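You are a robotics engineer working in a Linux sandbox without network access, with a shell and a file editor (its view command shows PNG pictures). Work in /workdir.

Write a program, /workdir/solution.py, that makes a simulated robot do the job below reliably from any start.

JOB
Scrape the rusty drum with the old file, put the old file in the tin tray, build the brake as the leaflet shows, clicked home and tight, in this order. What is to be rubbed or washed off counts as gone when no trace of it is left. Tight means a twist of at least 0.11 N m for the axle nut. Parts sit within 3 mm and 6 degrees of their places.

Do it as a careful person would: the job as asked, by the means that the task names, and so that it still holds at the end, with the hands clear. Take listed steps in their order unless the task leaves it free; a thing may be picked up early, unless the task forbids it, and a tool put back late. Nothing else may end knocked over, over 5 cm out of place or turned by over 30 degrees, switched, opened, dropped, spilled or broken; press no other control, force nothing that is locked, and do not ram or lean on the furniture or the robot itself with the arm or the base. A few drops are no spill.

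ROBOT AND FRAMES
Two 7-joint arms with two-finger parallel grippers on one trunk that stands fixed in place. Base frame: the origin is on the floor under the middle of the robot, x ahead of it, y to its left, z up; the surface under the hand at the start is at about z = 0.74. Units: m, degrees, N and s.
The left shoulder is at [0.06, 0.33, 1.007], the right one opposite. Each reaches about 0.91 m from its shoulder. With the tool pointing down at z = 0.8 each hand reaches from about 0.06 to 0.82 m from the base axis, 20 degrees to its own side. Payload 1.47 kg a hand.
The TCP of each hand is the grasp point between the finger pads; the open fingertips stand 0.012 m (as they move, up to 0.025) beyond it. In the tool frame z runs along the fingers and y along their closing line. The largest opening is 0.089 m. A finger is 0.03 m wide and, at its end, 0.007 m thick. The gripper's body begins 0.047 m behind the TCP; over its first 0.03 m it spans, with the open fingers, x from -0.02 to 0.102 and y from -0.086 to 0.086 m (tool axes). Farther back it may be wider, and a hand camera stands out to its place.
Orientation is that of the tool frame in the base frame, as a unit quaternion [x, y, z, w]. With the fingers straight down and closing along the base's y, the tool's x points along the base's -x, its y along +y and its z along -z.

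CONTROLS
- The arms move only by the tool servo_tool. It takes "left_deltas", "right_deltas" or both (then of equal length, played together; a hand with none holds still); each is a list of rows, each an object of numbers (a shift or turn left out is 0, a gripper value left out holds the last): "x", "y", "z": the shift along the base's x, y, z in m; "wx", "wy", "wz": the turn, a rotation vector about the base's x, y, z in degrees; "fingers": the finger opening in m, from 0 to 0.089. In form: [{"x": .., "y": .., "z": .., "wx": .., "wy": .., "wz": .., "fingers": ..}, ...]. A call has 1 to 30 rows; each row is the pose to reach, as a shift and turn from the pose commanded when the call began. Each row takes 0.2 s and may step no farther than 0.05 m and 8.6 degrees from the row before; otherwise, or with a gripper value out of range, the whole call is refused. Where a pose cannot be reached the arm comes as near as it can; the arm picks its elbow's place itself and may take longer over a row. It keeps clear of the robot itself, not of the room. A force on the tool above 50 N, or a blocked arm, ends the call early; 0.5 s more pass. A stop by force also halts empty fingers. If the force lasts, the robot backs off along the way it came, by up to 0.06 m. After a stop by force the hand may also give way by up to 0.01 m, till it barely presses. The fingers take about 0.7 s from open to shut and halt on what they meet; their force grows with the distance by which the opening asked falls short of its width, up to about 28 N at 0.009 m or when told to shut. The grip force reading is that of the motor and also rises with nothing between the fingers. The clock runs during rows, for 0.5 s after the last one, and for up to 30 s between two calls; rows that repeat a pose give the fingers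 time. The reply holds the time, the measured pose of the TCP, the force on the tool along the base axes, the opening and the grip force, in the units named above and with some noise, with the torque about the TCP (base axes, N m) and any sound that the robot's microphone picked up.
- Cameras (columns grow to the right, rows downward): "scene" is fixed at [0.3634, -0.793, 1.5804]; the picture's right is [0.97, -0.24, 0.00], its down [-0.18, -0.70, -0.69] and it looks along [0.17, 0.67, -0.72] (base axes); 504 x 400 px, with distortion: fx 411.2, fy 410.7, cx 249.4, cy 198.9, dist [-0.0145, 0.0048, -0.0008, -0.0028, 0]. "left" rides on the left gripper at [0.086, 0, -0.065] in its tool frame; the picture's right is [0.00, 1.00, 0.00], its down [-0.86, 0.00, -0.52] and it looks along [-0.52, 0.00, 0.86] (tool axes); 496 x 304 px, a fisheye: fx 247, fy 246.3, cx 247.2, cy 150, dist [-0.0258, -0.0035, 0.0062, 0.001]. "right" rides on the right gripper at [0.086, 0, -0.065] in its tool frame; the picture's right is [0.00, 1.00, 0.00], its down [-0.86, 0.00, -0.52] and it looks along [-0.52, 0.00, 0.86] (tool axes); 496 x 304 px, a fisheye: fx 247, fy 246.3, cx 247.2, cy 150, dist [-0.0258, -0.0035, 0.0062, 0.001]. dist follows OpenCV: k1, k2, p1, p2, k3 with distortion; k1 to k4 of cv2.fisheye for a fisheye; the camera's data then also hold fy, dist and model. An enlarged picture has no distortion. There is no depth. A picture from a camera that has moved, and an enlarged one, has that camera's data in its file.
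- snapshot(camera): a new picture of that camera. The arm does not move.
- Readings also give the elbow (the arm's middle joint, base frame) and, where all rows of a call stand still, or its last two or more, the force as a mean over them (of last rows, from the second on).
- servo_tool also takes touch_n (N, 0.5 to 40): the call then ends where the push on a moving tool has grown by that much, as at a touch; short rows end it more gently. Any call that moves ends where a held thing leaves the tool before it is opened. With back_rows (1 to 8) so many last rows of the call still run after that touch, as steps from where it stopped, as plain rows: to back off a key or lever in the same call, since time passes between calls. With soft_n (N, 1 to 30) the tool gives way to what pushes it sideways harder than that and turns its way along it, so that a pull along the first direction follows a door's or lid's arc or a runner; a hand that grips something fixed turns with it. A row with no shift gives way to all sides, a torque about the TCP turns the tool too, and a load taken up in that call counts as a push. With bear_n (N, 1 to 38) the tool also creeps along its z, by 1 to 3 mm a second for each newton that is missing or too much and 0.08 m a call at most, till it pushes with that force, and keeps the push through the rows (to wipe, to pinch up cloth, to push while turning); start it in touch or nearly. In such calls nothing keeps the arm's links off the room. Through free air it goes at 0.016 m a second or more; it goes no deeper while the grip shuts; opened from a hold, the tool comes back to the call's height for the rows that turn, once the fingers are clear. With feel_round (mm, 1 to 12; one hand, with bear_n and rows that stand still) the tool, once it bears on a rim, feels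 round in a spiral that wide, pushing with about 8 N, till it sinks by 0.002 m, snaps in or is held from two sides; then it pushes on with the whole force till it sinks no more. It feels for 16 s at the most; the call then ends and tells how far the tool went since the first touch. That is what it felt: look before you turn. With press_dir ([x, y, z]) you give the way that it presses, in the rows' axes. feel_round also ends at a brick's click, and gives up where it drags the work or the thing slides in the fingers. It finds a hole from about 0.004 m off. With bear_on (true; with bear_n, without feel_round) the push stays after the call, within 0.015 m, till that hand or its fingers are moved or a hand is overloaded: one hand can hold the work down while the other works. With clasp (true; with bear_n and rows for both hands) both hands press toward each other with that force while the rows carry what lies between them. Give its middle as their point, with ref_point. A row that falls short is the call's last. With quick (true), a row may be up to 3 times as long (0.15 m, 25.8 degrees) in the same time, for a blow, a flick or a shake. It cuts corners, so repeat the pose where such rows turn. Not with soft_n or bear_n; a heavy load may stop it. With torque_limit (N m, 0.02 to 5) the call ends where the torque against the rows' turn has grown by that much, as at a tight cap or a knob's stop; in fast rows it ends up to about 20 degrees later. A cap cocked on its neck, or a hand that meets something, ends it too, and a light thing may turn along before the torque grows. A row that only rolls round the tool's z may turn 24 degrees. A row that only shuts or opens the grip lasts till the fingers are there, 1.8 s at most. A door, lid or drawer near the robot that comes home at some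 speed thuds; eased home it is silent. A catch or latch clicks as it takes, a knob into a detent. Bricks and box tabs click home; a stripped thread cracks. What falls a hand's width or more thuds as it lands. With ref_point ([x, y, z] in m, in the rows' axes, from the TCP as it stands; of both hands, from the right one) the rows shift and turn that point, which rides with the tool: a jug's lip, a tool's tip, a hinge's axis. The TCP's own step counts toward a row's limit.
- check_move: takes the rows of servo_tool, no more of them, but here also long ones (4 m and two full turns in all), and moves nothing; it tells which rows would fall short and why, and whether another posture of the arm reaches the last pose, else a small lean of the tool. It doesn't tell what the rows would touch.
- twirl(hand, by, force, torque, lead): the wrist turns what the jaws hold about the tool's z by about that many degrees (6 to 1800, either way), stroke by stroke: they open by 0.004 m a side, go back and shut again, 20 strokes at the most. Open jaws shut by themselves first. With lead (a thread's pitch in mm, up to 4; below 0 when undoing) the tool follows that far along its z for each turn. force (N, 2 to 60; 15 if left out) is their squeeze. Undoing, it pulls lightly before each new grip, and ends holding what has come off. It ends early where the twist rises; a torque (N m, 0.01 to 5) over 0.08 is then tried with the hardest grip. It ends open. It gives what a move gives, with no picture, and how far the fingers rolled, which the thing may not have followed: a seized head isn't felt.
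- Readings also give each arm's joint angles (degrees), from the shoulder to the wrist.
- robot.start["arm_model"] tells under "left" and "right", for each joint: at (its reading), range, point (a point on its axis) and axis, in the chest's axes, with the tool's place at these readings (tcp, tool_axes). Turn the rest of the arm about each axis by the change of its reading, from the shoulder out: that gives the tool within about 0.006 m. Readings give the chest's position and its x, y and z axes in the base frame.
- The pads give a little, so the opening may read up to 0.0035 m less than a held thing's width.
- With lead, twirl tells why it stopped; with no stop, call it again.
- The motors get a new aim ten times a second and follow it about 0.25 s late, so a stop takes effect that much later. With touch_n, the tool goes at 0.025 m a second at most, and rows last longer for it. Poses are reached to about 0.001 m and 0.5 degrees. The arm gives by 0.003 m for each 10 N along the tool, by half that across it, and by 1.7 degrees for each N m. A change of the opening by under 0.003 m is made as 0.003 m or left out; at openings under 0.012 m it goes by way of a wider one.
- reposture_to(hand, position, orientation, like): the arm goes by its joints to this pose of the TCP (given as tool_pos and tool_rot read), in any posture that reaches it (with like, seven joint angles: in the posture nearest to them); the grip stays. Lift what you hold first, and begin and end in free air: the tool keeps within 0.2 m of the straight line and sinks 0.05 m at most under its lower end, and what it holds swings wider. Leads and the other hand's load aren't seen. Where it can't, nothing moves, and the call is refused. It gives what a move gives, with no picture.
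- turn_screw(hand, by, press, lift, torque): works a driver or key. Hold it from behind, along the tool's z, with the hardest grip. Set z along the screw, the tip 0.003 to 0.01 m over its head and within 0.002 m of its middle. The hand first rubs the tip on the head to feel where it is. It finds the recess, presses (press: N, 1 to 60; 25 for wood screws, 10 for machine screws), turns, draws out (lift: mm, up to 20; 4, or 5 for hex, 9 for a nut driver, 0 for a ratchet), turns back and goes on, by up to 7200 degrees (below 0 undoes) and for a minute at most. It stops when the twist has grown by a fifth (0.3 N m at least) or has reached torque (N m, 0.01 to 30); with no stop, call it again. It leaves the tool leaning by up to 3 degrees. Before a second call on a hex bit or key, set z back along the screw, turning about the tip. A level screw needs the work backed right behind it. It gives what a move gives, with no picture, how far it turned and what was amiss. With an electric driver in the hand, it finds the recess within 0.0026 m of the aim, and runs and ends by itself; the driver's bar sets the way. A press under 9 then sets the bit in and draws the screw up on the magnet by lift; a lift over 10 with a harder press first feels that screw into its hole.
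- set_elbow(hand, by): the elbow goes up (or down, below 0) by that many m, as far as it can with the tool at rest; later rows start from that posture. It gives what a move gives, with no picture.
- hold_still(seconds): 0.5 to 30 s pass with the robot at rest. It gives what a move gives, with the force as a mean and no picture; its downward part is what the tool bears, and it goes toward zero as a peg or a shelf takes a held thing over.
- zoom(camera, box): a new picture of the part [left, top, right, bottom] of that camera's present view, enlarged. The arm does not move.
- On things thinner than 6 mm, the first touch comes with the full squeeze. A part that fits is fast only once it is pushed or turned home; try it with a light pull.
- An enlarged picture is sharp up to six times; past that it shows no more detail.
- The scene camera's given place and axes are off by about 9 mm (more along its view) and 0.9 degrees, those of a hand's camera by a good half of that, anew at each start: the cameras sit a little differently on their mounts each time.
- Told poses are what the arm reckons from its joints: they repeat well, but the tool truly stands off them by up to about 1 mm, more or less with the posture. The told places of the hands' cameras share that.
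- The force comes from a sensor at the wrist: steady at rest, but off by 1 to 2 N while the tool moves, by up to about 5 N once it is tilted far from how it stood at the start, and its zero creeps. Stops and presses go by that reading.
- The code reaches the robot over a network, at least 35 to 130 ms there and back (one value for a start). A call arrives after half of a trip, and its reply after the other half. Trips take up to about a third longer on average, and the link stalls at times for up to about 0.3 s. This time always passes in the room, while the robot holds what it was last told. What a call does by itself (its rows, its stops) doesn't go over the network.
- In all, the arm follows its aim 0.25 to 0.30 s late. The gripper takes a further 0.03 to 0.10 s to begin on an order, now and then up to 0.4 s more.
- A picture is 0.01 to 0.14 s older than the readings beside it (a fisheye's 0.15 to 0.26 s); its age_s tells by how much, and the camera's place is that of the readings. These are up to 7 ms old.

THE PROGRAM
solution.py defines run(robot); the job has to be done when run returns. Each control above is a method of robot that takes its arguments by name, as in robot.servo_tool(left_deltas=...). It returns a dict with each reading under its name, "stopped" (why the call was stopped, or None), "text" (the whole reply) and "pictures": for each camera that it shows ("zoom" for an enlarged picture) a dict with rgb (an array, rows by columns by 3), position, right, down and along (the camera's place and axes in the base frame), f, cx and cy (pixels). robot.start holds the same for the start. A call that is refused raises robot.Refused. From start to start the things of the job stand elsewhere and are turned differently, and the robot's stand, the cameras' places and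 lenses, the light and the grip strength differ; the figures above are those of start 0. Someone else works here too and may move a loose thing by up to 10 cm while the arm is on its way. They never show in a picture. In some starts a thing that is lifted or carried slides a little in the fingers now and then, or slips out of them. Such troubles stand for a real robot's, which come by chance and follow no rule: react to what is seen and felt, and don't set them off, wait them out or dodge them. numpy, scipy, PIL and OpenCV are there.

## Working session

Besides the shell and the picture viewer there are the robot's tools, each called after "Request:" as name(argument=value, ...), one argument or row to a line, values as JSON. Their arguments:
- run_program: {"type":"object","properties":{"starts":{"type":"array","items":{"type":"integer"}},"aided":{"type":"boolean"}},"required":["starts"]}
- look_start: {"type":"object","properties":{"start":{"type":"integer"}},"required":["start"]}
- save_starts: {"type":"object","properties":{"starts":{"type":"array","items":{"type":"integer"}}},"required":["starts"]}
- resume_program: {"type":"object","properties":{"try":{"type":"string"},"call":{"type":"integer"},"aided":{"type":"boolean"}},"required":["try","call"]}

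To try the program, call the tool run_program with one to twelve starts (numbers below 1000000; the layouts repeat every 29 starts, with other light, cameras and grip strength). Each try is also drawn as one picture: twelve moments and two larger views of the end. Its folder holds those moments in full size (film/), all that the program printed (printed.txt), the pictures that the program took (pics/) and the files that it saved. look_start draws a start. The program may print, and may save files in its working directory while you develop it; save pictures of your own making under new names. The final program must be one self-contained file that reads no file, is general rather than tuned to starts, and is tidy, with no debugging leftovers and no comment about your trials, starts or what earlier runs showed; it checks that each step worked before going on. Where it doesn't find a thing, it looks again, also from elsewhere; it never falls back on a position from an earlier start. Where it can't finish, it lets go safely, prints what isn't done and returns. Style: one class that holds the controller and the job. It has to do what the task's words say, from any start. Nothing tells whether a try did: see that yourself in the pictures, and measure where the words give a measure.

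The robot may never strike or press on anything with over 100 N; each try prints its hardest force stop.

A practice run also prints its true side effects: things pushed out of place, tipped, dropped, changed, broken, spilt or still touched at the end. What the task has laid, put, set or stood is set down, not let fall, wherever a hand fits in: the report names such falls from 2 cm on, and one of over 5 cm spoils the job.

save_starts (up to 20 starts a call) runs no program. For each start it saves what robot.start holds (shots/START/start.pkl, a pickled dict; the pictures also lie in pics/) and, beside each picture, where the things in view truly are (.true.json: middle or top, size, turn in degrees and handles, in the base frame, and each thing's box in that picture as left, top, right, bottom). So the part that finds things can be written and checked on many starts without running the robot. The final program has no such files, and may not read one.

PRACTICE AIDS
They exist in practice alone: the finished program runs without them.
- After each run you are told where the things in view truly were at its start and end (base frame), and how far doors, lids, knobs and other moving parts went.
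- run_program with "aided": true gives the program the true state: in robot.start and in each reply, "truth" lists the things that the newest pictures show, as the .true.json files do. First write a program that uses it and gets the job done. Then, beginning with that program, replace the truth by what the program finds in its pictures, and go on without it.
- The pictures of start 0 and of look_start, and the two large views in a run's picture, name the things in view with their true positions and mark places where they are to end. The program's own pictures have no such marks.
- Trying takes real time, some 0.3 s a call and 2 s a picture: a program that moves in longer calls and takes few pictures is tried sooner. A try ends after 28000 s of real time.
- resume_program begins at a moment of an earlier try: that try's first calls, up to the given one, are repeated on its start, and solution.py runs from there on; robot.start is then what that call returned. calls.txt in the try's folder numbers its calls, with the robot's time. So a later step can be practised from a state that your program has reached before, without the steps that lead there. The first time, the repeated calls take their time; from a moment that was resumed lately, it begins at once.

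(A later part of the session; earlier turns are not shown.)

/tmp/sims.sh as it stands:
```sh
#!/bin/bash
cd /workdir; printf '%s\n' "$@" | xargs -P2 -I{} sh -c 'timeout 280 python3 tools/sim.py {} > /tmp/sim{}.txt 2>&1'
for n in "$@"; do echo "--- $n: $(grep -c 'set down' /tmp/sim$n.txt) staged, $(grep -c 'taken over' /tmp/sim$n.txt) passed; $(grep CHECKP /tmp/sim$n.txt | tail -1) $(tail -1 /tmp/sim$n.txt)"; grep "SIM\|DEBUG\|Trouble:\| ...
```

```bash
cd /workdir; cat src/66_drum.py src/70_brake.py; cat a5.py
```

```text
    # ------------------------------------------------------------ moving the drum
    # It is too heavy for one hand, so it is dragged and tipped over on the table, and only carried with both.

    def clearance(self, drum, centres):
        """How far the drum's rim stays from everything else when it stands at each of these centres."""
        points = self.obstacles(drum)
        return KDTree(points[points[:, 2] < self.table + 80, :2]).query(np.array(centres)[..., :2])[0] - 97.5

    def grab(self, hand, drum, grip, width, back=45):
        """Takes hold of the drum with this grip, on a part of it that is this thick."""
        self.fingers(hand, opened(width, 14))
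        self.travel(hand, drawn_back(drum["pose"] @ grip, back))
        pose, borne = self.glance(hand, drum, (1.5, 1.5, 0.5, 0.5, 0.5, 1))
        tool = (pose if borne is not None and borne > 0.5 else drum["pose"]) @ grip
        self.align(hand, drawn_back(tool, back - 10))
        self.reach(hand, tool)
        self.fingers(hand, 0)
        if abs(self.width(hand) - width) > 3.5:
            self.release(hand, width)
            raise Surprise("the drum is not held")

    def release(self, hand, width, back=55):
        self.fingers(hand, opened(width, 14))
        self.follow({hand: between(self.aim[hand], drawn_back(self.aim[hand], back), 15)})

    def drag_drum(self, goal):
        """Draws the drum by its hub to the goal, a pose on the table, and turns a stud toward the goal's x."""
        hand = "right"
        for _ in range(5):
            drum = self.examine_big("drum", 115, 0)
            pose, level = drum["pose"], 35.5 if drum["pose"][2, 2] < 0 else 47.5
            way, spin = (goal - pose)[:3, 3] * [1, 1, 0], wrap(heading(goal[:3, 0]) - heading(pose[:3, 0]), 90)
            if norm(way) < 5 and abs(spin) < 3:
                return drum
            bends = [np.zeros(3)] if norm(way) > 2 * abs(spin) else list(max(25, abs(spin)) * compass(np.arange(0, 360, 30)))
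            bend = max(bends, key=lambda bend: self.clearance(drum, pose[:3, 3] + way / 2 + bend))
            count = int(max(norm(way) + 2 * norm(bend), 3 * abs(spin)) / 6) + 4
            moves = np.array([shift((way + 3 * unit(way)) * k + bend * np.sin(np.pi * k)) @ turn(spin * k * Z, pose[:3, 3])
                              for k in np.linspace(0, 1, count)])
            angles = grid(heading(pose[:3, 0]) + np.arange(0, 360, 15), (0, 10, 20))
            tools = [placed(downward(yaw, pitch), np.r_[pose[:2, 3], 0]) @ shift(0, 0, 12 - fingertip(52)) for yaw, pitch in angles]
            tools = [lifted(tool, self.table + level - apply(tool, corners_of(hand_boxes(52)[:1]))[:, 2].min()) for tool in tools]
            fair = [self.room(tool, hand_boxes(66), self.obstacles(), 2) > 1 for tool in tools]
            paths = [[drawn_back(tool, 45), *(moves[[0, count // 2, -1]] @ tool)] for tool in tools]
            tool = tools[self.choose("drag the drum", hand, paths, np.where(fair, angles[:, 1] / 5, np.inf), hand_boxes(66),
                                     self.obstacles(drum))]
            self.grab(hand, drum, inv(pose) @ tool, 52)
            tool, free = self.aim[hand], self.force(hand)
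            self.follow({hand: [lifted(tool, 2.5), *(lifted(move @ tool, 5) for move in moves), *[moves[-1] @ tool] * 2]})
            self.unload(hand, free)
            self.release(hand, 52)
            drum["pose"] = moves[-1] @ pose
        raise Trouble("the drum could not be put in place")

    def tipping(self, drum, foot):
        """The grips on rim, side stud and top stud by which the drum is tipped over from this pose on the table."""
        poses, points = foot @ roll_over(), self.obstacles(drum)
        rims = [inv(OPEN_UP) @ placed(downward(90, pitch), (-93.5, 0, 60 + pitch / 4)) for pitch in (0, 10, 20)]
        rim = rims[self.choose("tip the drum", "right", [poses[:85:21] @ grip for grip in rims], np.arange(3.0),
                               hand_boxes(22), points)]
        out = Y * np.sign(apply(inv(poses[84]), self.arm["left"]["shoulder"])[1])
        outward = heading(apply(poses[84], STUD * out) - self.arm["left"]["shoulder"])
        sides = [stud_grip(out, unit(compass(outward + yaw) - slope * Z) @ poses[84, :3, :3], side)
                 for yaw, slope, side in grid((0, 15, 30), (0.35, 0.5, 0.7), (-1, 1))]
        side = sides[self.choose("steady the drum", "left", [[drawn_back(poses[84] @ grip, back) for back in (0, 55)] for grip in sides],
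                                 0, hand_boxes(24), np.vstack([points, apply(poses[84], self.shapes["drum"]["skin"])]))]
        top = stud_grip(-X, turn(-48 * Y)[:3, :3] @ -Z, -1)
        self.choose("lower the drum", "right", [poses[84::24] @ top], 0, hand_boxes(24), points)
        return poses, rim, side, top

    def stand_drum(self):
        """Draws the drum to where it is near enough to be scraped and has room to be tipped over."""
        (drum,) = self.all("drum")
        feet = [self.on_bench(x, -240) @ turn(yaw * Z) for x, yaw in grid(np.arange(-20, 101, 10), (-90, -82, -98))]
        gaps = [self.clearance(drum, apply(foot, grid(spaced(0, 170, 20), [0], [0]))).min() for foot in feet]
        return self.drag_drum(feet[np.argmax(np.minimum(gaps, 22) - np.arange(len(feet)) / 10)])

    def turn_drum(self):
        """Turns the drum studs up: the right hand tips it on edge, the left one steadies it, the right one lowers it."""
        if self.all("drum")[0]["pose"][2, 2] > 0:
            return
        drum = self.stand_drum()
        spin = wrap(heading(drum["pose"][:3, 0]) + 90, 90) - 90
        poses, rim, side, top = self.tipping(drum, shift(drum["pose"][:2, 3], self.table) @ turn(spin * Z))
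        drum["pose"] = poses[0]
        self.grab("right", drum, rim, 7.3)
        poses = self.aim["right"] @ inv(poses[0] @ rim) @ poses
        path = [lifted(poses[tilt] @ rim, -np.interp(tilt, (20, 50), (0.5, 2.5))) for tilt in (*range(2, 40, 2), *range(42, 85, 3))]
        self.follow({"right": path})
        drum["pose"] = poses[84]
        try:
            self.grab("left", drum, side, 9.4, 55)
        except Trouble:
            self.follow({"right": path[::-1]})
            self.release("right", 7.3)
            drum["pose"] = poses[0]
            raise
        self.release("right", 7.3)
        self.grab("right", drum, top, 9.4)
        self.release("left", 9.4, 90)
        off = shift((self.aim["right"] - poses[84] @ top)[:2, 3], 0)
        self.follow({"right": [off @ pose @ top for pose in poses[87::3]] + [lifted(off @ poses[180] @ top, -2)] * 2})
        self.release("right", 9.4)
        drum["pose"] = off @ poses[180]
        self.park("left")
        self.examine_big("drum", 115, 0)

    def carrying(self, drum, start, goal):
        """Grips on opposite studs by which both hands can carry the drum from start to goal, and their cost."""
        poses, options = np.array([start, lifted(start, 175), lifted(goal, 112), goal]), {}
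        points = np.vstack([self.obstacles(drum), apply(start, self.shapes["drum"]["skin"])])
        for hand, out in ("left", Y), ("right", -Y):
            grips = [stud_grip(out, turn(yaw * Z)[:3, :3] @ unit(-out * slope - Z), 1)
                     for yaw, slope in grid(np.arange(-60, 61, 15), (0.5, 0.75, 1, 1.3))]
            paths = [[drawn_back(start @ grip, 45), *(poses @ grip), drawn_back(goal @ grip, 45)] for grip in grips]
            options[hand] = [(cost, grips[i]) for cost, i in self.easiest(hand, paths, 0, hand_boxes(24), points)]
        pairs = sorted(((one + other, dict(left=left, right=right)) for one, left in options["left"]
                        for other, right in options["right"]), key=lambda pair: pair[0])
        return next(((cost, grips) for cost, grips in pairs
                     if all(hands_apart(drawn_back(grips["left"], one), 24, drawn_back(grips["right"], other), 24) > 8
                            for one, other in ((0, 0), (0, 45), (45, 0)))), (np.inf, None))

    def mount_drum(self, place):
        """Brings the drum next to the plate, lifts it by two studs and lowers it over the spindle."""
        self.turn_drum()
        (drum,), goal = self.all("drum"), self.plate @ place
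        spots = [self.on_bench(*radius * compass(way)[:2]) for radius, way in grid((212, 225), np.arange(-130, -69, 10))]
        spots = [spot for spot in spots
                 if self.clearance(drum, np.linspace(drum["pose"][:3, 3], spot[:3, 3], 12)[3:]).min() > 8]
        cost, spot = min(((self.carrying(drum, spot, goal)[0], spot) for spot in spots), key=lambda option: option[0],
                         default=(np.inf, None))
        if not np.isfinite(cost):
            raise Trouble("there is no way to lift the drum")
        drum = self.drag_drum(spot)
        start = drum["pose"] = drum["pose"] @ turn((wrap(heading(drum["pose"][:3, 0]), 90) - heading(drum["pose"][:3, 0])) * Z)
        goal = placed(start, goal[:3, 3])
        grips = self.carrying(drum, start, goal)[1]
        if grips is None:
            raise Trouble("there is no way to lift the drum")
        self.park("left")
        for hand in ("right", "left"):
            self.grab(hand, drum, grips[hand], 9.4)
        grips = {hand: inv(start) @ self.aim[hand] for hand in grips}
        free = sum(self.force(hand) for hand in grips)

        def carry(*poses, step=20, **options):
            ways = [pose for a, b in zip((drum["pose"], *poses), poses) for pose in between(a, b, step)]
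            stopped = self.follow({hand: [pose @ grip for pose in ways + ways[-1:]] for hand, grip in grips.items()}, **options)
            drum["pose"] = placed(poses[-1], np.mean([apply(self.aim[hand], inv(grip)[:3, 3]) for hand, grip in grips.items()], 0))
            return stopped

        def short():
            return np.mean([apply(self.tool(hand), inv(grip)[:3, 3])[2] for hand, grip in grips.items()]) - goal[2, 3]

        carry(lifted(start, 15), step=3)
        carry(lifted(start, 175), lifted(goal, 112), lifted(goal, 96))
        self.rest()
        seen = [self.glance(hand, drum, (2, 2, 2, 1, 1, 1), span=5) for hand in grips]
        if max(borne or 0 for _, borne in seen) > 0.5:
            miss = np.mean([(pose - drum["pose"])[:3, 3] for pose, borne in seen if (borne or 0) > 0.5], 0)
            goal = shift(-miss * [1, 1, 0]) @ goal
        carry(lifted(goal, 96), lifted(goal, 60), step=8)
        offsets, lowest = [], np.inf
        while True:
            carry(placed(drum["pose"], np.r_[drum["pose"][:2, 3], goal[2, 3] - 1]), step=4, touch_n=7)
            if short() < lowest - 2:
                centre, lowest = drum["pose"][:3, 3].copy(), short()
                offsets = [radius * compass(way) for radius, way in grid((1.2, 2.4), (0, 180, 90, 270, 45, 225, 135, 315))]
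            if short() < 3.5 or not offsets:
                break
            carry(shift(centre + offsets.pop(0) + Z - drum["pose"][:3, 3]) @ drum["pose"])
        seated = short() < 3.5
        if not seated:
            carry(lifted(goal, 112), lifted(start, 175), lifted(start, 10))
            carry(start, step=3)
        else:
            carry(lifted(drum["pose"], -8), step=1)
        for hand in grips:
            self.unload(hand, free / 2)
        for hand in grips:
            self.release(hand, 9.4)
        drum["pose"] = self.plate @ place @ turn(heading(start[:3, 0]) * Z) if seated else start
        if not seated:
            raise Surprise("the drum does not go on")
        drum["fixed"] = True
    # ------------------------------------------------------------ building the brake

    def seat(self, hand, goal, height):
        """Brings the load down onto its place from this height, presses it and lets go."""
        thing = self.load[hand]
        self.travel(hand, lifted(goal @ inv(thing["held"]), height + 8))
        self.check_load(hand)
        tool = goal @ inv(thing["held"])
        self.align(hand, lifted(tool, height))
        self.rest()
        free, enough = self.force(hand), 3 if thing["kind"] in SNAPS else 1.8

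        def short():
            return (self.tool(hand) - tool)[2, 3]

        self.move(hand, lifted(tool, -3), touch_n=3)
        self.press(hand, 6)
        for radius in (2, 3.5):
            if short() > enough:
                self.press(hand, 10, 0.4, feel_round=radius)
        if short() > enough:
            self.unload(hand, free)
            self.rise(hand, height + 10 - short())
            return False
        if thing["kind"] in SNAPS:
            self.press(hand, 14)
        self.unload(hand, free)
        self.let_go(hand)
        self.rise(hand, max(height, 30) + 10)
        return True

    def screw(self, hand, goal, height):
        """Sets the nut on the thread and turns it till it is tight."""
        thing = self.load[hand]
        self.travel(hand, lifted(goal @ inv(thing["held"]), height + 8))
        self.check_load(hand)
        tool = goal @ inv(thing["held"])
        self.align(hand, lifted(tool, height))
        self.rest()
        self.move(hand, tool, touch_n=3)
        self.press(hand, 5)
        self.load[hand] = None
        for _ in range(10):
            self.call("twirl", hand=hand, by=720, force=15, torque=TIGHT, lead=THREAD)
            thing["pose"] = self.tool(hand) @ thing["held"]
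            self.glance(hand, thing, (1, 1, 3, 1, 1, 10))
            if "rose" in self.state["text"] or (self.tool(hand) - tool)[2, 3] < -2:
                break
        self.aim[hand] = self.tool(hand)
        self.rise(hand, 40)
        return True

    def poke(self, thing, point, opening):
        """Pushes on a part with the fingertips, harder and harder; tells whether it snapped."""
        points, options = self.obstacles(thing), []
        for hand, arm in self.arm.items():
            outward, angles = heading(point - arm["shoulder"]), grid((0, 7, 14, 21), np.arange(-150, 151, 15))
            tools = np.array([placed(turn(lean * compass(outward - 90)) @ downward(outward + yaw), point)
                              @ shift(0, 0, -fingertip(opening)) for lean, yaw in angles])
            paths = [[tool, lifted(tool, 30)] for tool in tools]
            options += [(cost, hand, tools[i]) for cost, i in islice(self.easiest(
                hand, paths, angles[:, 0] / 4 + 10 * np.abs(tools[:, 2, 0]), hand_boxes(opening), points), 1)]
        if not options:
            raise Trouble("the " + thing["kind"] + " cannot be reached to press it")
        _, hand, tool = min(options, key=lambda option: option[0])
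        clicks, height = self.clicks, max(10, (points[norm((points - point)[:, :2]) < 12, 2] - point[2]).max(initial=0) + 5)
        self.park(OTHER[hand])
        self.fingers(hand, opening)
        self.travel(hand, lifted(tool, height))
        self.align(hand, lifted(tool, height))
        free = self.force(hand)
        self.move(hand, lifted(tool, -3), touch_n=3)
        for force in (8, 20, 30):
            if self.clicks == clicks:
                self.press(hand, force)
        if self.clicks == clicks:
            self.follow({hand: [shift(depth * self.sink(hand)) @ self.aim[hand] for depth in range(1, 7)]}, touch_n=10)
            self.rest()
        self.unload(hand, free)
        self.rise(hand, height + 10)
        return self.clicks > clicks

    def mount_part(self, kind, place, height):
        """Fetches a part, seats it and makes sure that it is home."""
        hand, goal = self.fetch(kind, self.plate @ place)
        thing, clicks = self.load[hand], self.clicks
        if not any((self.screw if kind == "nut" else self.seat)(hand, goal, height) for _ in range(2)):
            raise Surprise("the " + kind + " does not go in")
        thing["pose"] = goal
        pose, borne = self.glance(hand, thing, (1, 1, 1, 1, 1, 1))
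        home = borne is None or borne > 0.45 and norm(apply(pose, self.shapes[kind]["middle"]) - self.ball(thing)[0]) < 3.5
        if kind in SNAPS:
            home = self.clicks > clicks or home and self.poke(thing, np.r_[goal[:2, 3], self.span(thing)[1] + 1.4], SNAPS[kind])
        if not home and kind not in UNSURE:
            thing["doubtful"] = True
            if not self.examine(thing, 15):
                self.forget(thing)
            raise Surprise("the " + kind + " is not home")
        thing["fixed"] = True

    def recover(self):
        """Empties the hands after a surprise, but for the file, and looks at everything anew."""
        self.rest(1)
        for hand, thing in self.load.items():
            self.aim[hand] = self.tool(hand)
            if thing is not None and not self.holds(hand):
                self.load[hand] = None
                self.forget(thing)
            if self.load[hand] is None:
                self.fingers(hand, opened(self.width(hand)))
            if self.above(self.aim[hand], self.bulk(hand)) < 120:
                self.rise(hand, 50)
        for hand, thing in self.load.items():
            if thing is not None and (hand, thing["kind"]) != ("right", "file"):
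                self.park(OTHER[hand])
                self.put_aside(hand)
        self.survey()

    def attempt(self, step, *arguments):
        """Does a step, and after a surprise does it again."""
        for _ in range(5):
            try:
                return step(*arguments)
            except Surprise as surprise:
                print("Looking again:", surprise)
                self.recover()
        raise Trouble("it went wrong too often")
def main(j):
    n=which(j); mode='C' if n in (0,1,2,3) else 'A' if n in (4,5,6,9) else 'B' if n in (7,8) else 'D'
    print('MODE',mode)
    j.find_plate(); j.survey(); checkpoint(j,'s')
    if mode=='C':
        old=BrakeJob.scrape_sector
        BrakeJob.scrape_sector=lambda j,d,az,c:old(j,d,az,dict(zip(SECTORS,np.roll([40,32,26,20,16,12],n)))[az])
        j.attempt(j.scrape_drum); checkpoint(j,'t')
        j.attempt(j.stow_file); checkpoint(j,'d')
    if mode in 'CA': j.attempt(j.turn_drum)
    for k in dict(C=[],A=range(9,15),B=(9,10,12,13,14),D=range(11))[mode]:
        kind,place,height=STEPS[k]; checkpoint(j,str(k))
        j.attempt(j.mount_drum,place) if kind=='drum' else j.attempt(j.mount_part,kind,place,height)
        if k==1:
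            th=[t for t in j.all('shoe') if t.get('fixed')][0]; j.poke(th,apply(j.plate,(0,86,30)),0)
    checkpoint(j,'e')
    j.views(j.plate[:3,3]+40*Z,115,2)
```

```bash
cd /workdir; cat tools/harness.py tools/sim.py tools/dev.py tools/show.py tools/ed.py tools/resume.py tools/build.sh tools/sims.sh
```

```text
# ================= DEV HARNESS (not part of the final program) =================
import pickle, traceback, time
np.set_printoptions(precision=1, suppress=True, linewidth=190)
ARM0 = {'left': {'at': [86.88, -32.02, -47.3, 107.95, -23.08, 94.51, -137.68], 'range': [[-175.0, 175.0], [-116.0, 118.0], [-175.0, 175.0], [-3.0, 181.0], [-175.0, 175.0], [-95.0, 178.0], [-175.0, 175.0]], 'point': [[0.06, 0.33, 0.0], [0.06, 0.33, 0.0], [0.0516, 0.4851, 0.2484], [0.0917, 0.4571, 0.2673], [0.3602, 0.2534, 0.3661], [0.3602, 0.2534, 0.3661], [0.4166, 0.2022, 0.2692]], 'axis': [[0.0, 0.0, -1.0], [0.9985, 0.0543, 0.0], [0.0288, -0.5294, -0.8479], [0.6432, 0.6591, -0.3897], [-0.7368, 0.6713, -0.0808], [0.6734, 0.7392, 0.0011], [-0.0024, 0.0007, 1.0]], 'tcp': [0.417, 0.2021, 0.1194], 'tool_axes': [[-1.0, 0.0003, -0.0024], [0.0003, 1.0, -0.0007], [0.0024, -0.0007, -1.0]]}, 'right': {'at': [56.77, -24.31, -19.02, 109.67, -7.73, 93.42, -141.1], 'range': [[-175.0, 175.0], [-116.0, 118.0], [-175.0, 175.0], [-3.0, 181.0], [-175.0, 175.0], [-95.0, 178.0], [-175.0, 175.0]], 'point': [[0.06, -0.33, 0.0], [0.06, -0.33, 0.0], [-0.0061, -0.4309, 0.267], [0.033, -0.4024, 0.2874], [0.3021, -0.1989, 0.3846], [0.3021, -0.1989, 0.3846], [0.3613, -0.1512, 0.2876]], 'axis': [[0.0, 0.0, 1.0], [-0.8364, 0.548, 0.0], [-0.2257, -0.3444, 0.9113], [-0.6281, 0.7665, 0.1342], [0.7772, 0.6264, 0.0598], [-0.6275, 0.7786, -0.0001], [0.0001, 0.0, -1.0]], 'tcp': [0.3614, -0.1512, 0.1378], 'tool_axes': [[-1.0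, 0.0005, -0.0001], [0.0005, 1.0, 0.0], [0.0001, 0.0, -1.0]]}}
LOG = []; TRUTH = {}; LINES = []; _print = print
def print(*a, **k):
    s = ' '.join(map(str, a)); LINES.append(s)
    if 'SIMMED' in globals(): s.startswith(' .') or _print(s)
    else: open('detail.txt', 'a').write(s + '\n')


class Proxy:
    def __init__(s, robot):
        s.r = robot; s.Refused = robot.Refused; s.start = dict(robot.start); s.n = 0; s.truth = robot.start.get('truth')
        s.start.setdefault('arm_model', ARM0)
        if 'left' not in s.start.get('pictures', {}):
            lens = dict(f=247.0, fy=246.3, cx=247.2, cy=150.0, rgb=np.zeros((304, 496, 3), np.uint8), dist=[-0.0258, -0.0035, 0.0062, 0.001], model='fisheye')
            s.start['pictures'] = dict(left=lens, right=lens)
        if 'left_tool_pos' not in s.start:
            s.start.update({k: v for k, v in robot.hold_still(seconds=0.5).items() if k != 'pictures'})

    def __getattr__(s, name):
        def call(**kw):
            s.n += 1
            try: r = getattr(s.r, name)(**kw)
            except s.Refused as e:
                print('   #%d REFUSED %s: %s' % (s.n, name, e), flush=True); raise
            s.truth = r.get('truth') or s.truth
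            for t in r.get('truth') or []: TRUTH[t['name'], tuple(t.get('centre', t.get('top')))] = t
            if name not in ('zoom', 'snapshot'):
                t = [l[:150].split('; the commanded')[0] for l in r['text'].split('\n') if l and not l.startswith(('left_', 'right_', 'chest', 'time', 'left joints', 'right joints', 'truth'))]
                t = [l for l in t if 'changed by as much as was asked' not in l and not l.startswith('stops so far') and 'mean' not in l[:40]]
                if t: print('   #%d %s:' % (s.n, name[:5]), ' | '.join(t) if name != 'twirl' else ' | '.join(l for l in r['text'].split('\n') if l and not l.startswith(('left_', 'right_', 'chest', 'time'))), flush=True)
                hs = [h for h in ('left', 'right') if h + '_deltas' in kw or kw.get('hand') == h]
                if hs: print(' .#%d t%.0f %s' % (s.n, r['time'], name[:5]), *[x for h in hs for x in (h[0], 1000 * np.array(r[h + '_tool_pos']), 'F', np.array(r[h + '_contact_force']), 'M', (100 * np.array(r[h + '_wrist_torque'])).round().astype(int), 'w%.1f g%.0f' % (1000 * r[h + '_grip_width'], r[h + '_gripper_force']), 'n%d' % len(kw.get(h + '_deltas', [])))], {k: v for k, v in kw.items() if k.endswith('_n') or k == 'feel_round'} or '')
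            return r
        return call


def keep(j, view, tag, **more):
    LOG.append(dict(view={k: view[k] for k in ('rgb', 'pose', 'f', 'c', 'hand', 'tool', 'fingers')}, tag=tag, n=j.robot.n, tools={h: j.tool(h) for h in j.arm}, widths={h: j.width(h) for h in j.arm}, **more)); return view


def say(j, h, tag, goal=None):
    t = j.tool(h)
    print('#%d t%.0f %s %s' % (j.robot.n, j.state['time'], tag, h), *([t[:3, 3]] if goal is None else ('off', (t - goal)[:3, 3], twist(goal, t))), 'F', j.force(h), 'w %.1f' % j.width(h), flush=True)


def tap(name, after):
    old = getattr(BrakeJob, name)
    def new(j, *a, **k):
        first = len(LOG); r = old(j, *a, **k); after(j, r, first, *a, **k); return r
    setattr(BrakeJob, name, new)


def mark(first, kind, pose, tag):
    for e in LOG[first:]: e['over'] = [(kind, pose)]; e['tag'] = tag + ' ' + kind


def _glance(j, r, first, hand, th, *a, **k):
    mark(first, th['kind'], r[0], 'held' if th is j.load[hand] else 'glance'); R = j.tool(hand)[:3, :3] if th is j.load[hand] else np.eye(3)
    print('   [%d] %s' % (first, LOG[-1]['tag']), (apply(r[0], j.shapes[th['kind']]['middle']) - j.ball(th)[0]) @ R, twist(th['pose'], r[0]) @ R, 'q', r[1] and round(r[1], 2), flush=True)


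def _examine(j, r, first, th, *a, **k):
    mark(first, th['kind'], th['pose'], 'exam')
    if not r or VERBOSE: print('   [%d] examine' % first, th['kind'], r, j.ball(th)[0], 'tilt %.0f' % angle(th['pose'][:3, 2], Z), flush=True)


VERBOSE = False; DEEP = False; CHECK = {}; WATCH = []
tap('picture', lambda j, r, first, *a, **k: keep(j, r, 'view')); tap('glance', _glance); tap('examine', _examine)
tap('survey', lambda j, r, first: print('#%d t%.0f surveyed' % (j.robot.n, j.state['time']), flush=True))
tap('pick', lambda j, r, first, h, th, i, tool: say(j, h, 'picked %s lean %.0f' % (th['kind'], angle(tool[:3, 2], -Z))))
tap('set_down', lambda j, r, first, h, *a, **k: say(j, h, 'set down'))
tap('examine_big', lambda j, r, first, kind, *a: (mark(first, kind, r['pose'], 'big'), print('   [%d]' % first, kind, apply(inv(j.plate), r['pose'][:3, 3]), 'yaw %.1f' % heading(r['pose'][:3, 0]))))
tap('grab', lambda j, r, first, h, *a: say(j, h, 'grabbed', j.aim[h]))
tap('scrape_sector', lambda j, r, first, d, az, n: print('#%d t%.0f scraped' % (j.robot.n, j.state['time']), az, apply(j.load['right']['held'], FILE_END), j.width('right')))
tap('hand_over', lambda j, r, first, h, *a: say(j, OTHER[h], 'taken over'))
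tap('press', lambda j, r, first, h, f, *a, **k: WATCH and say(j, h, '  press %g %s' % (f, k or ''), WATCH[0] @ inv(j.load[h]['held']) if j.load[h] else placed(j.tool(h), WATCH[0][:3, 3])))
tap('follow', lambda j, r, first, paths, *a, **k: DEEP and WATCH and [say(j, h, '     follow', WATCH[0] @ inv(j.load[h]['held'])) for h in paths if j.load[h]])
tap('unload', lambda j, r, first, h, f: WATCH and j.load[h] and say(j, h, '  unloaded', WATCH[0] @ inv(j.load[h]['held']) if j.load[h] else None))
tap('move', lambda j, r, first, h, *a, **k: WATCH and 'touch_n' in k and j.load[h] and say(j, h, '  touch', WATCH[0] @ inv(j.load[h]['held'])))
_seat = BrakeJob.seat
def seat_(j, h, goal, *a):
    WATCH[:] = [goal]
    try: return _seat(j, h, goal, *a)
    finally: WATCH.clear()
BrakeJob.seat = seat_
_poke = BrakeJob.poke
def poke_(j, th, point, opening):
    WATCH[:] = [shift(point + fingertip(opening) * Z)]
    try: r = _poke(j, th, point, opening); print('   poked', th['kind'], r); return r
    finally: WATCH.clear()
BrakeJob.poke = poke_
FIELDS = ('things', 'plate', 'board', 'table', 'mount', 'bias', 'load', 'rusty')


def checkpoint(j, name):
    CHECK[name] = (j.robot.n, pickle.dumps({k: getattr(j, k) for k in FIELDS})); print('== CHECKPOINT', name, 'call', j.robot.n, 't%.0f' % j.state['time'], flush=True)


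def run(robot):
    j = BrakeJob(Proxy(robot))
    if 'RESUME' in globals():
        j.robot.n = RESUME[1]; vars(j).update(pickle.loads(bytes.fromhex(RESUME[2]))); j.aim = {h: j.tool(h) for h in j.arm}
    try: main(j)
    except Exception: print(''.join(l for l in traceback.format_exc().splitlines(True) if '~~' not in l and '^^' not in l)[-900:])
    finally:
        if 'SIMMED' not in globals():
            _print('\n'.join(l[:110] for l in LINES if l.startswith(('Looking', 'MODE', 'There', 'Not', 'Done')))[-500:]); _print([l for l in LINES if 'CHECKP' in l][-1:], LINES[-1].strip()[-90:])
        pickle.dump(dict(log=LOG, things=j.things, mount=j.mount, plate=j.plate, check=CHECK, truth=list(TRUTH.values())), open('log.pkl', 'wb'))


def which(j):
    s = j.robot.start
    return {-1509829: 0, -1239422: 1, -1938821: 2, -1707225: 3, -1598267: 4, -2243191: 5, -1050430: 6, -1207398: 7, -1290254: 8, -788536: 9, -2004119: 10, -1128596: 11, -921331: 12, -1971270: 13, -1965335: 14, -2227204: 15, -2036321: 16, -1167628: 17, -2037276: 18, -2822108: 19}.get(round(s["left_tool_pos"][0]*1e4+s["right_tool_pos"][1]*1e7))
"kinematic stand-in for the robot: catches coding and planning errors before a real try"
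import sys, os, pickle, numpy as np
from scipy.spatial.transform import Rotation
g={'__name__':'sol','SIMMED':1}; exec(compile(open('/workdir/solution.py').read(),'/workdir/solution.py','exec'),g); globals().update({k:v for k,v in g.items() if not k.startswith('__')})
class Sim:
    class Refused(Exception): pass
    def __init__(s,n):
        s.start=pickle.load(open(f'/workdir/shots/{n}/start.pkl','rb')); s.st={k:v for k,v in s.start.items() if k not in('pictures','arm_model')}; s.st['text']=''
        sys.path.insert(0,'/workdir/tools'); from truth import truth; s.start['truth']=s.st['truth']=truth(n)
        s.arm={h:make_arm(s.start['arm_model'][h],shift(0,0,1007)) for h in('left','right')}
    def get(s,h):
        T=shift(1000*np.array(s.st[h+'_tool_pos'])); T[:3,:3]=Rotation.from_quat(s.st[h+'_tool_rot']).as_matrix(); return T
    def put(s,h,T):
        s.st[h+'_tool_pos']=(T[:3,3]/1000).tolist(); s.st[h+'_tool_rot']=Rotation.from_matrix(T[:3,:3]).as_quat().tolist(); q=posture(s.arm[h],T,0)
        if q is None: print('SIM: unreachable',h,T[:3,3])
        else: s.st[h+'_joint angles']=q.tolist()
    def servo_tool(s,**kw):
        for h in s.arm:
            rows=kw.get(h+'_deltas')
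            if rows:
                assert len(rows)<=30; T=s.get(h); last=T
                for r in rows:
                    N=placed(turn([r.get(k,0) for k in('wx','wy','wz')])@T,T[:3,3]+1000*np.array([r.get(k,0) for k in 'xyz']))
                    assert norm((N-last)[:3,3])<50 and norm(twist(last,N))<8.6,'row too long'; last=N
                    if 'fingers' in r: s.st[h+'_grip_width']=r['fingers']
                s.put(h,last); s.st['time']+=0.2*len(rows)+0.5
        return dict(s.st)
    def reposture_to(s,hand,position,orientation,like):
        T=shift(1000*np.array(position)); T[:3,:3]=Rotation.from_quat(orientation).as_matrix(); s.put(hand,T); s.st['time']+=3; return dict(s.st)
    def hold_still(s,seconds): s.st['time']+=seconds; return dict(s.st)
    def twirl(s,**kw): return dict(s.st)
    def check_move(s,**kw): return dict(s.st)
    def zoom(s,camera,box): return dict(pictures=dict(zoom=dict(rgb=np.zeros((496,496,3),np.uint8),f=800,cx=248,cy=248)))

N=int(sys.argv[1]) if len(sys.argv)>1 else 0
KIND={'axle nut':'nut','bearing spacer':'spacer','grease cap':'cap','hold-down spring':'coil','new brake shoe':'shoe','return spring':'spring','spring retainer':'retainer','wheel bearing':'bearing','wheel cylinder':'cylinder','old file':'file','rusty drum':'drum','tin tray':'tray','tray':'tray'}
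PL=pickle.load(open('/workdir/plates.pkl','rb'))
def find_plate(j):
    rng=np.random.default_rng(N); j.plate=shift(*PL[N][0],800); j.table=740.
    j.things=[dict(kind='plate',pose=j.plate,fixed=True),dict(kind='block',pose=j.on_bench(-196,-59),fixed=True),dict(kind='board',pose=j.on_bench(-20,385),fixed=True),dict(kind='leaflet',pose=j.on_bench(*PL[N][1][:2])@turn(PL[N][1][2]*Z))]
    j.board=j.things[2]['pose']
    for t in j.robot.truth:
        k=KIND.get(t['name'])
        if not k: continue
        c=1000*np.array(t.get('centre',t.get('top'))); R=turn(t['yaw']*Z); up=c[2]-j.ground(c[None])[0]
        if k=='drum': R=R@turn(45*Z)@turn(180*X)
        if k in('spring','cylinder'): R=R@turn(90*Z)@turn((rng.choice([90,-90]) if k=='spring' else 0 if up>12.5 and rng.random()<.7 else rng.choice([86,-86,150]))*Y)
        if k in('nut','cap') and 'ODD' in os.environ: R=R@turn(rng.choice([0,180])*X)
        if k=='spacer' and up<15 or k=='coil' and 'ODD' in os.environ and rng.random()<.5 or k=='cap' and up>22: R=R@turn(90*Y)
        sk=apply(R,j.shapes[k]['skin']); lo,hi=j.shapes[k]['skin'].min(0),j.shapes[k]['skin'].max(0)
        p=c-apply(R,(lo+hi)/2); p[2]=(j.ground(c[None])[0] if k not in('file','drum','tray','shoe') else 740)-sk[:,2].min(); j.things.append(dict(kind=k,pose=placed(R,p)))
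    for k in j.missing(): j.things.append(dict(kind=k,pose=j.on_bench(rng.uniform(0,100),rng.uniform(540,600),-j.shapes[k]['skin'][:,2].min())))
BrakeJob.find_plate=find_plate; BrakeJob.survey=lambda j:None
BrakeJob.glance=lambda j,h,t,*a,**k:(t['pose'],0.9)
def examine(j,t,*a):
    n=len(j.views(j.ball(t)[0],max(42,j.ball(t)[1]+14)))
    if n<2: print('SIM: few views',t['kind'],n)
    return True
BrakeJob.examine=examine
def examine_big(j,k,r,s):
    n=len(j.views(j.ball(j.all(k)[0])[0],r,2,30,'right'))
    if n<2: print('SIM: few views',k,n)
    return j.all(k)[0]
BrakeJob.examine_big=examine_big
BrakeJob.rusty_sectors=lambda j,d:print('rust views',len(j.views(apply(d['pose'],41.5*Z),95,3,22,'right'))) or []
W=[0]
def pre(name,f):
    old=getattr(BrakeJob,name)
    def new(j,*a,**k): f(j,*a,**k); return old(j,*a,**k)
    setattr(BrakeJob,name,new)
pre('close_on',lambda j,h,t,*a:W.__setitem__(0,j.grasps(t['kind'])['width'])); pre('grab',lambda j,h,d,g,w,*a:W.__setitem__(0,w)); pre('poke',lambda j,*a:W.__setitem__(0,0))
_f=BrakeJob.fingers; BrakeJob.fingers=lambda j,h,o:_f(j,h,o or W[0])
def press(j,h,f,*a,**k): j.clicks+=f>=20
BrakeJob.press=press; _s=Sim.twirl; Sim.twirl=lambda s,**k:dict(s.st,text='rose')
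_m=BrakeJob.move; BrakeJob.move=lambda j,h,goal,*a,**k:_m(j,h,lifted(goal,14) if k.get('touch_n')==2 and j.load[h] and j.load[h]['kind']=='file' else goal,*a,**k)
_t=BrakeJob.travel
def travel(j,hand,goal,detour=True):
    try: return _t(j,hand,goal,detour)
    except Trouble:
        if not detour:
            arm,boxes,points=j.arm[hand],j.bulk(hand),j.surroundings(hand); print('DEBUG goal',goal[:3,3],goal[:3,2],'room',j.room(goal,boxes,points),'above',j.above(goal,boxes))
            for level in j.table+np.array([0,100,140,180,215,250,290,340]):
                down,end=j.raised(hand,goal,level,lambda p:True)
                if down is None: print(level,'unreachable'); continue
                steps=np.linspace(j.joints(hand),end,30); P=[forward(arm,q)[0] for q in steps]
                print(level,(down-goal)[:3,3],'down %.0f'%min(j.room(p,boxes,points,30) for p in between(down,goal,8)),'way',[round(j.room(p,boxes,points,60)) for p in P[::-3]],'above %.0f'%min(j.above(p,boxes) for p in P),end)
        raise
BrakeJob.travel=travel
import os; os.chdir('/tmp'); t0=time.time(); run(Sim(N)); print('cpu %.0f'%(time.time()-t0))
import sys, glob, pickle, time, json
import numpy as np, cv2
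from scipy.spatial.transform import Rotation
np.set_printoptions(precision=2,suppress=True,linewidth=170)
exec(compile(''.join(open(f).read() for f in sorted(glob.glob('/workdir/src/[0-8]*.py'))),'SRC','exec'))
sys.path.insert(0,'/workdir/tools')
from mont import mont
import geo
def asview(p):
    T=np.eye(4); T[:3,:3]=geo.axes(p); T[:3,3]=np.array(p['position'])*1e3
    return dict(rgb=p['rgb'],pose=T,f=p['f'],c=np.array([p['cx'],p['cy']]),tool=shift(0,0,9000),fingers=hand_boxes(89)[:8])
def overlay(view,items,scale=1.5,gamma=0.75):
    a=cv2.resize(np.ascontiguousarray(view['rgb'][...,::-1]),None,fx=scale,fy=scale,interpolation=cv2.INTER_CUBIC); a=(255*(a/255.)**gamma).astype(np.uint8)
    for k,(shape,pose) in enumerate(items):
        e=showing(shape,pose,view)
        for u,v in (project(view,apply(pose,e[:,:3]))+0.5)*scale-0.5:
            cv2.circle(a,(int(u*16),int(v*16)),18,[(0,255,0),(255,0,255),(255,255,0)][k%3],-1,cv2.LINE_AA,4)
    return a
def load(run):
    d=pickle.load(open(glob.glob(f'/workdir/runs/{run}'+('' if '_' in str(run) else '_*')+'/log.pkl')[0],'rb'))
    for e in d['log']:
        if 'tool' not in e['view']: e['view'].update(tool=e['tools']['left'],fingers=hand_boxes(round(e['widths']['left']))[:8],hand='left')
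    return d
def ray(v,px): return v['pose'][:3,3], unit(v['pose'][:3,:3]@np.r_[(np.array(px,float)-v['c'])/v['f'],1])
def tri(*obs):
    A=np.zeros((3,3)); b=np.zeros(3); rs=[ray(v,p) for v,p in obs]
    for o,d in rs: M=np.eye(3)-np.outer(d,d); A+=M; b+=M@o
    p=np.linalg.solve(A,b); return p,[round(float(norm(np.cross(p-o,d))),2) for o,d in rs]
def onz(v,px,z):
    o,d=ray(v,px); return o+d*(z-o[2])/d[2]
def ortho(v,pose,half,res=0.1,z=0):
    "view resampled on the pose's z plane; picture right = pose y reversed, up = pose x"
    a=np.arange(-half,half,res); g=grid(-a,-a,[z]).reshape(len(a),len(a),3)
    return sample(v['rgb'],project(v,apply(pose,g))).astype(np.uint8)
def save(ims,cols,name='a',gamma=0.75):
    h=max(a.shape[0] for a in ims); w=max(a.shape[1] for a in ims); out=np.zeros((h*-(-len(ims)//cols),w*cols,3),np.uint8)
    for k,a in enumerate(ims): out[k//cols*h:k//cols*h+a.shape[0],k%cols*w:k%cols*w+a.shape[1]]=a
    cv2.imwrite(f'/workdir/view/{name}.png',(255*(out/255.)**gamma).astype(np.uint8)); print(out.shape)
DATA={6:'027_start6',9:'027_start9',**{s:'028_start%d'%s for s in (0,1,2,3,4,5,7,8,10)}}
KIND={'axle nut':'nut','bearing spacer':'spacer','grease cap':'cap','hold-down spring':'coil','new brake shoe':'shoe','return spring':'spring','spring retainer':'retainer','wheel bearing':'bearing','wheel cylinder':'cylinder','old file':'file','rusty drum':'drum','tin tray':'tray'}
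def data(s):
    "logged views of a data run with calibrated cameras"
    d=load(DATA[s]); cal=pickle.load(open('/workdir/cal.pkl','rb'))[s]
    for e in d['log']:
        v=e['view']; h=v['hand']; v['tool']=shift(cal['left'][1][:3,3]-cal[h][1][:3,3])@v['tool']; v['pose']=v['tool']@cal[h][0]
    d['plate']=cal['left'][1]; d['table']=d['plate'][2,3]-60; d['of']=lambda tag,h=None:[e['view'] for e in d['log'] if e['tag']==tag and h in(None,e['view']['hand'])]
    return d
"show.py RUN idx,idx.. [cols] [scale]: logged views"
exec(open('/workdir/tools/dev.py').read())
d=load(sys.argv[1]); L=d['log']
if len(sys.argv)<3:
    for i,e in enumerate(L): print(i,e['tag'],e['n'],end='; ')
    sys.exit()
idx=[int(a) for a in sys.argv[2].split(',')] if '-' not in sys.argv[2] else range(int(sys.argv[2].split('-')[0]),int(sys.argv[2].split('-')[1])+1)
cols=int(sys.argv[3]) if len(sys.argv)>3 else 3; sc=float(sys.argv[4]) if len(sys.argv)>4 else 1
S=make_shapes(); ims=[]
for i in idx:
    e=L[i]; a=overlay(e['view'],[(S[k],p) for k,p in e.get('over',[])] if len(sys.argv)>5 else [],sc)
    cv2.putText(a,'%d %s'%(i,e['tag']),(4,14),0,0.5,(0,255,255),1); ims.append(a)
h=max(a.shape[0] for a in ims); w=max(a.shape[1] for a in ims); out=np.zeros((h*-(-len(ims)//cols),w*cols,3),np.uint8)
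for k,a in enumerate(ims): out[k//cols*h:k//cols*h+a.shape[0],k%cols*w:k%cols*w+a.shape[1]]=a
cv2.imwrite('/workdir/view/a.png',out); print(out.shape)
def edit(p,*pairs):
    p='/workdir/'+p; s=open(p).read()
    for a,b in pairs:
        if isinstance(a,tuple):
            i=s.index(a[0]); k=s.index(a[1],i) if a[1] else len(s); s=s[:i]+b+s[k:]
        else:
            assert a in s,(p,a); s=s.replace(a,b)
    open(p,'w').write(s)
"resume.py RUN_startS checkpoint script.py: builds solution.py that goes on from that checkpoint"
import sys, pickle, subprocess
d=pickle.load(open(f'/workdir/runs/{sys.argv[1]}/log.pkl','rb')); n,b=d['check'][sys.argv[2]]
open('/tmp/s.py','w').write('RESUME=(%r,%d,%r)\n'%(sys.argv[2],n,b.hex())+open(sys.argv[3]).read())
subprocess.run(['/workdir/tools/build.sh','/tmp/s.py']); print('call',n)
#!/bin/bash
# build.sh [dev script]: concatenates src into solution.py (with the dev harness if a script is given)
cd /workdir
if [ -n "$1" ]; then cat src/[0-8]*.py tools/harness.py $1 > solution.py; else cat src/[0-9]*.py > solution.py; fi
python3 -m py_compile solution.py && wc -l solution.py
#!/bin/bash
cd /workdir; printf '%s\n' "$@" | xargs -P2 -I{} sh -c 'timeout 150 python3 tools/sim.py {} > /tmp/sim{}.txt 2>&1'
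for n in "$@"; do echo "--- $n: $(grep -c 'set down' /tmp/sim$n.txt) staged, $(grep -c 'taken over' /tmp/sim$n.txt) passed; $(grep CHECKP /tmp/sim$n.txt | tail -1) $(tail -1 /tmp/sim$n.txt)"; grep "SIM\|DEBUG\|Trouble:\|Error\|Looking\|rust views [012]" /tmp/sim$n.txt | uniq | cut -c1-170; done
```

```bash
cd /workdir; grep -v '^ \.' runs/035_start1/detail.txt | tail -32 | cut -c1-200; tail -22 runs/035_start1/detail.txt | head -12| cut -c1-200
```

```text
   [50] drum [  89.3 -202.2   13. ] yaw -30.9
   [52] glance drum [-0.4 -0.4  0.4] [-0.1  0.1 -0.3] q 0.83
#175 t297 grabbed right off [-0.2 -0.1  0.2] [0.2 0.1 0. ] F [ 0.2 -0.3  0.4] w 51.2
   [53] drum [  48.1 -245.6   13. ] yaw -3.1
   [55] glance drum [-0.3  0.6  0.3] [-0.1  0.2 -0.2] q 0.83
#198 t332 grabbed right off [ 0.1 -0.3  0.2] [ 0.3 -0.2  0.1] F [ 0.3 -0.8  0. ] w 51.8
   [56] drum [  49.8 -240.8   13. ] yaw -0.5
   [58] glance file [-0.1  0.4  0. ] [ 0.  0. -0.] q 0.64
#223 t374 picked file lean 10 left [396.4  39.8 797.3] F [-0.1  1.5 -1.7] w 19.8
   [59] held file [0.  0.4 0.1] [-0.   1.1  0.2] q 0.55
#240 t399 taken over right [ 450.9  -97.3 1027.9] F [0.1 0.2 0.1] w 24.0
   [60] held file [1.  0.2 0.3] [-0.3 -1.9  0. ] q 0.82
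   [61] glance drum [-0.5  0.4  0. ] [-0.  0. -0.] q 0.73
   #255 REFUSED servo_tool: row 1 steps farther than a row can; nothing moved
lution.py", line 2079, in new
    first = len(LOG); r = old(j, *a, **k); after(j, r, first, *a, **k); return r
  File "solution.py", line 1660, in scrape_sector
    self.follow({hand: [lifted(pose, sunk) for pose in track[first:first + 30]]}, bear_n=12, press_dir=[0, 0, -1])
  File "solution.py", line 2079, in new
    first = len(LOG); r = old(j, *a, **k); after(j, r, first, *a, **k); return r
  File "solution.py", line 948, in follow
    stopped = self.call("servo_tool", **rows, **options)
  File "solution.py", line 924, in call
    self.state = getattr(self.robot, control)(**arguments)
  File "solution.py", line 2052, in call
    try: r = getattr(s.r, name)(**kw)
Refused: row 1 steps farther than a row can; nothing moved

 .#252 t417 servo r [ 701.9 -175.4  976.2] F [-0.5 -0.3 10.7] M [7 8 0] w24.0 g27 n8 {'bear_n': 12}
 .#253 t423 servo r [ 681.3 -171.   975.6] F [-4.1  0.7 14.6] M [23 66  4] w24.0 g28 n30 {'bear_n': 12}
 .#254 t430 servo r [ 709.9 -191.6  974.8] F [-0.2 -3.2 10.5] M [-45 -22  -4] w24.0 g28 n30 {'bear_n': 12}
   #255 REFUSED servo_tool: row 1 steps farther than a row can; nothing moved
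lution.py", line 2079, in new
    first = len(LOG); r = old(j, *a, **k); after(j, r, first, *a, **k); return r
  File "solution.py", line 1660, in scrape_sector
    self.follow({hand: [lifted(pose, sunk) for pose in track[first:first + 30]]}, bear_n=12, press_dir=[0, 0, -1])
  File "solution.py", line 2079, in new
    first = len(LOG); r = old(j, *a, **k); after(j, r, first, *a, **k); return r
  File "solution.py", line 948, in follow
    stopped = self.call("servo_tool", **rows, **options)
```

```bash
cd /workdir; grep -v '^ \.' runs/035_start5/detail.txt | cut -c1-180 | tail -75; ls runs/035_start3; cat runs/035_start3/printed.txt | head
```

```text
MODE A
   [48] examine retainer False [ 641.6 -378.   743.2] tilt 0
#158 t262 surveyed
== CHECKPOINT s call 158 t262
   [50] drum [  30.2 -267.    13. ] yaw 24.9
   [52] glance drum [0.1 0.5 0.3] [-0.2  0.  -0. ] q 0.79
#176 t289 grabbed right off [-0.2 -0.3  0.3] [0.  0.1 0.5] F [ 0.   0.7 -0.3] w 52.0
   [53] drum [ -20.9 -239.8   13. ] yaw 4.2
   [55] glance drum [-0.3 -0.6  0.3] [-0.1  0.1  0.3] q 0.78
#199 t320 grabbed right off [ 0.  -0.1 -0.1] [0.1 0.1 0.1] F [ 0.3 -0.2  0.3] w 51.5
   [56] drum [ -19.5 -243.4   13. ] yaw 0.4
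   [58] glance drum [0.1 1.2 0.5] [-0.3  0.2  0.2] q 0.73
#222 t349 grabbed right off [-0.5 -1.  -0.2] [-0.5  0.2 -0.2] F [ 0.6 -2.7  0.1] w 7.2
   [59] glance drum [-1.3 -0.  -0.3] [-0.2 -0.1  0.2] q 0.43
#234 t373 grabbed left off [-0.7  0.3 -1.5] [ 0.2 -0.  -0.1] F [ 0.3 -0.9  0.6] w 9.6
   [60] glance drum [ 0.3 -0.6 -0. ] [-0.  -0.1  0.1] q 0.44
#248 t394 grabbed right off [-0.  -0.1 -0.1] [ 0.2 -0.2  0.3] F [0.7 0.3 0.8] w 9.1
   #254 servo: right hand out of reach, approached as far as the arm can: row 4 (row 4: the arm is stretched; short by 0.015 m and 0.0 degrees)
Looking again: the drum is not where it was
#306 t473 surveyed
== CHECKPOINT 9 call 306 t473
   [75] glance bearing [ 0.5  0.3 -0.1] [-0.  0.  0.] q 0.94
#318 t500 picked bearing lean 20 left [624.1 338.7 808.7] F [ 1.6  0.1 -0.9] w 39.7
   [76] held bearing [-0.4 -0.2  0.4] [-0.  -0.7 -0. ] q 0.9
#328 t516   touch left off [-0.1  0.2  1.7] [-0.3  0.  -0.2] F [1.8 0.  0.4] w 39.7
#329 t519   press 6  left off [0.1 0.1 1.6] [-0.6 -0.4 -0.2] F [1.7 0.4 4.8] w 39.7
#330 t521   press 14  left off [0.3 0.  1.3] [-0.9 -1.  -0.2] F [-1.   2.9 13.5] w 39.2
#333 t525   unloaded left off [-0.4  0.5  1.3] [-0.6 -0.5 -0.2] F [ 3.2 -1.   2.5] w 39.2
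   [77] glance bearing [-0.4  0.2  1.5] [ 0.3  0.4 -0. ] q 0.93
#346 t546   press 8  right off [-0.3 -0.   0. ] [0. 0. 0.] F [-1.2 -0.5  7.9] w 22.1
#347 t549   press 20  right off [-0.4  0.3 -0.6] [0. 0. 0.] F [-4.2 -2.  21.4] w 22.4
#348 t552   press 30  right off [ 0.3 -0.  -1.1] [0. 0. 0.] F [-6.6 -3.3 32.5] w 22.1
   poked bearing False
== CHECKPOINT 10 call 353 t559
   [78] glance spacer [ 0.4  0.4 -0.2] [-0. -0. -0.] q 0.91
#365 t574 picked spacer lean 10 right [423.  277.4 811.6] F [ 0.5 -0.5 -0.4] w 24.0
   [79] held spacer [-0.2 -0.1  0.1] [-0.1 -0.3 -0. ] q 0.88
#375 t588   touch right off [-0.4  0.3 -0.1] [-0.2  0.2 -0. ] F [ 0.4 -0.1  0.7] w 24.0
#376 t590   press 6  right off [-0.3  0.4 -0.1] [-0.  0. -0.] F [-0.1 -0.4  5.6] w 24.0
#379 t594   unloaded right off [-0.4  0.3 -0.1] [-0.1  0.1 -0. ] F [0.5 0.  0.7] w 24.0
   [80] glance spacer [ 0.   0.3 -0.2] [0. 0. 0.] q 0.9
== CHECKPOINT 11 call 383 t598
   [81] drum [ -18.9 -410.4  -58.8] yaw 91.2
   [83] glance drum [ 0.5  0.2 -0.8] [-0.3  0.2  0.1] q 0.62
#400 t621 grabbed right off [-0.1  0.3 -0.4] [0.1 0.1 0.1] F [0.6 0.2 0.5] w 52.0
Looking again: the drum is not where it was
#456 t696 surveyed
Looking again: the drum is not where it was
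#503 t761 surveyed
   [112] drum [   0.3 -213.4  -60. ] yaw -15.2
   [114] glance drum [ 0.   0.5 -0.3] [-0.1  0.   0.4] q 0.7
#519 t788 grabbed right off [-0.3 -0.3  0.3] [ 0.1 -0.1  0.1] F [0.1 0.3 0.9] w 52.0
   [115] drum [  -2.1 -212.9  -60. ] yaw -6.6
   [117] glance drum [ 0.3 -0.  -0.4] [-0.2 -0.  -0.3] q 0.68
#542 t818 grabbed right off [-0.5  0.4 -0.1] [-0.1  0.  -0.1] F [0.3 0.2 0.7] w 50.4
   [118] drum [   1.4 -214.8  -60. ] yaw -0.4
   [120] glance drum [ 0.3  0.4 -0.5] [-0.2  0.  -0.3] q 0.69
#565 t850 grabbed right off [-0.  -0.2  0.2] [-0.3  0.  -0.2] F [ 1.2 -1.2  0.3] w 9.1
   #567 REFUSED reposture_to: it found no way there; nothing moved
   [121] glance drum [ 0.7  0.7 -0.5] [0.2 0.1 0.2] q 0.66
#576 t866 grabbed left off [ 0.4 -0.3 -0.8] [ 0.2 -0.3  0.4] F [ 3.9 -0.5  0. ] w 9.6
   #578 servo: stopped in row 4 (right hand): the held thing left the tool
Looking again: a thing slipped out of the fingers
#623 t927 surveyed
Traceback (most recent call last):
  File "solution.py", line 2133, in run
    try: main(j)
  File "solution.py", line 2156, in main
    j.attempt(j.mount_drum,place) if kind=='drum' else j.attempt(j.mount_part,kind,place,height)
  File "solution.py", line 2021, in attempt
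    return step(*arguments)
  File "solution.py", line 1846, in mount_drum
    raise Trouble("there is no way to lift the drum")
<run_path>.Trouble: there is no way to lift the drum

detail.txt
film
film.png
pics
printed.txt
solution.py
```

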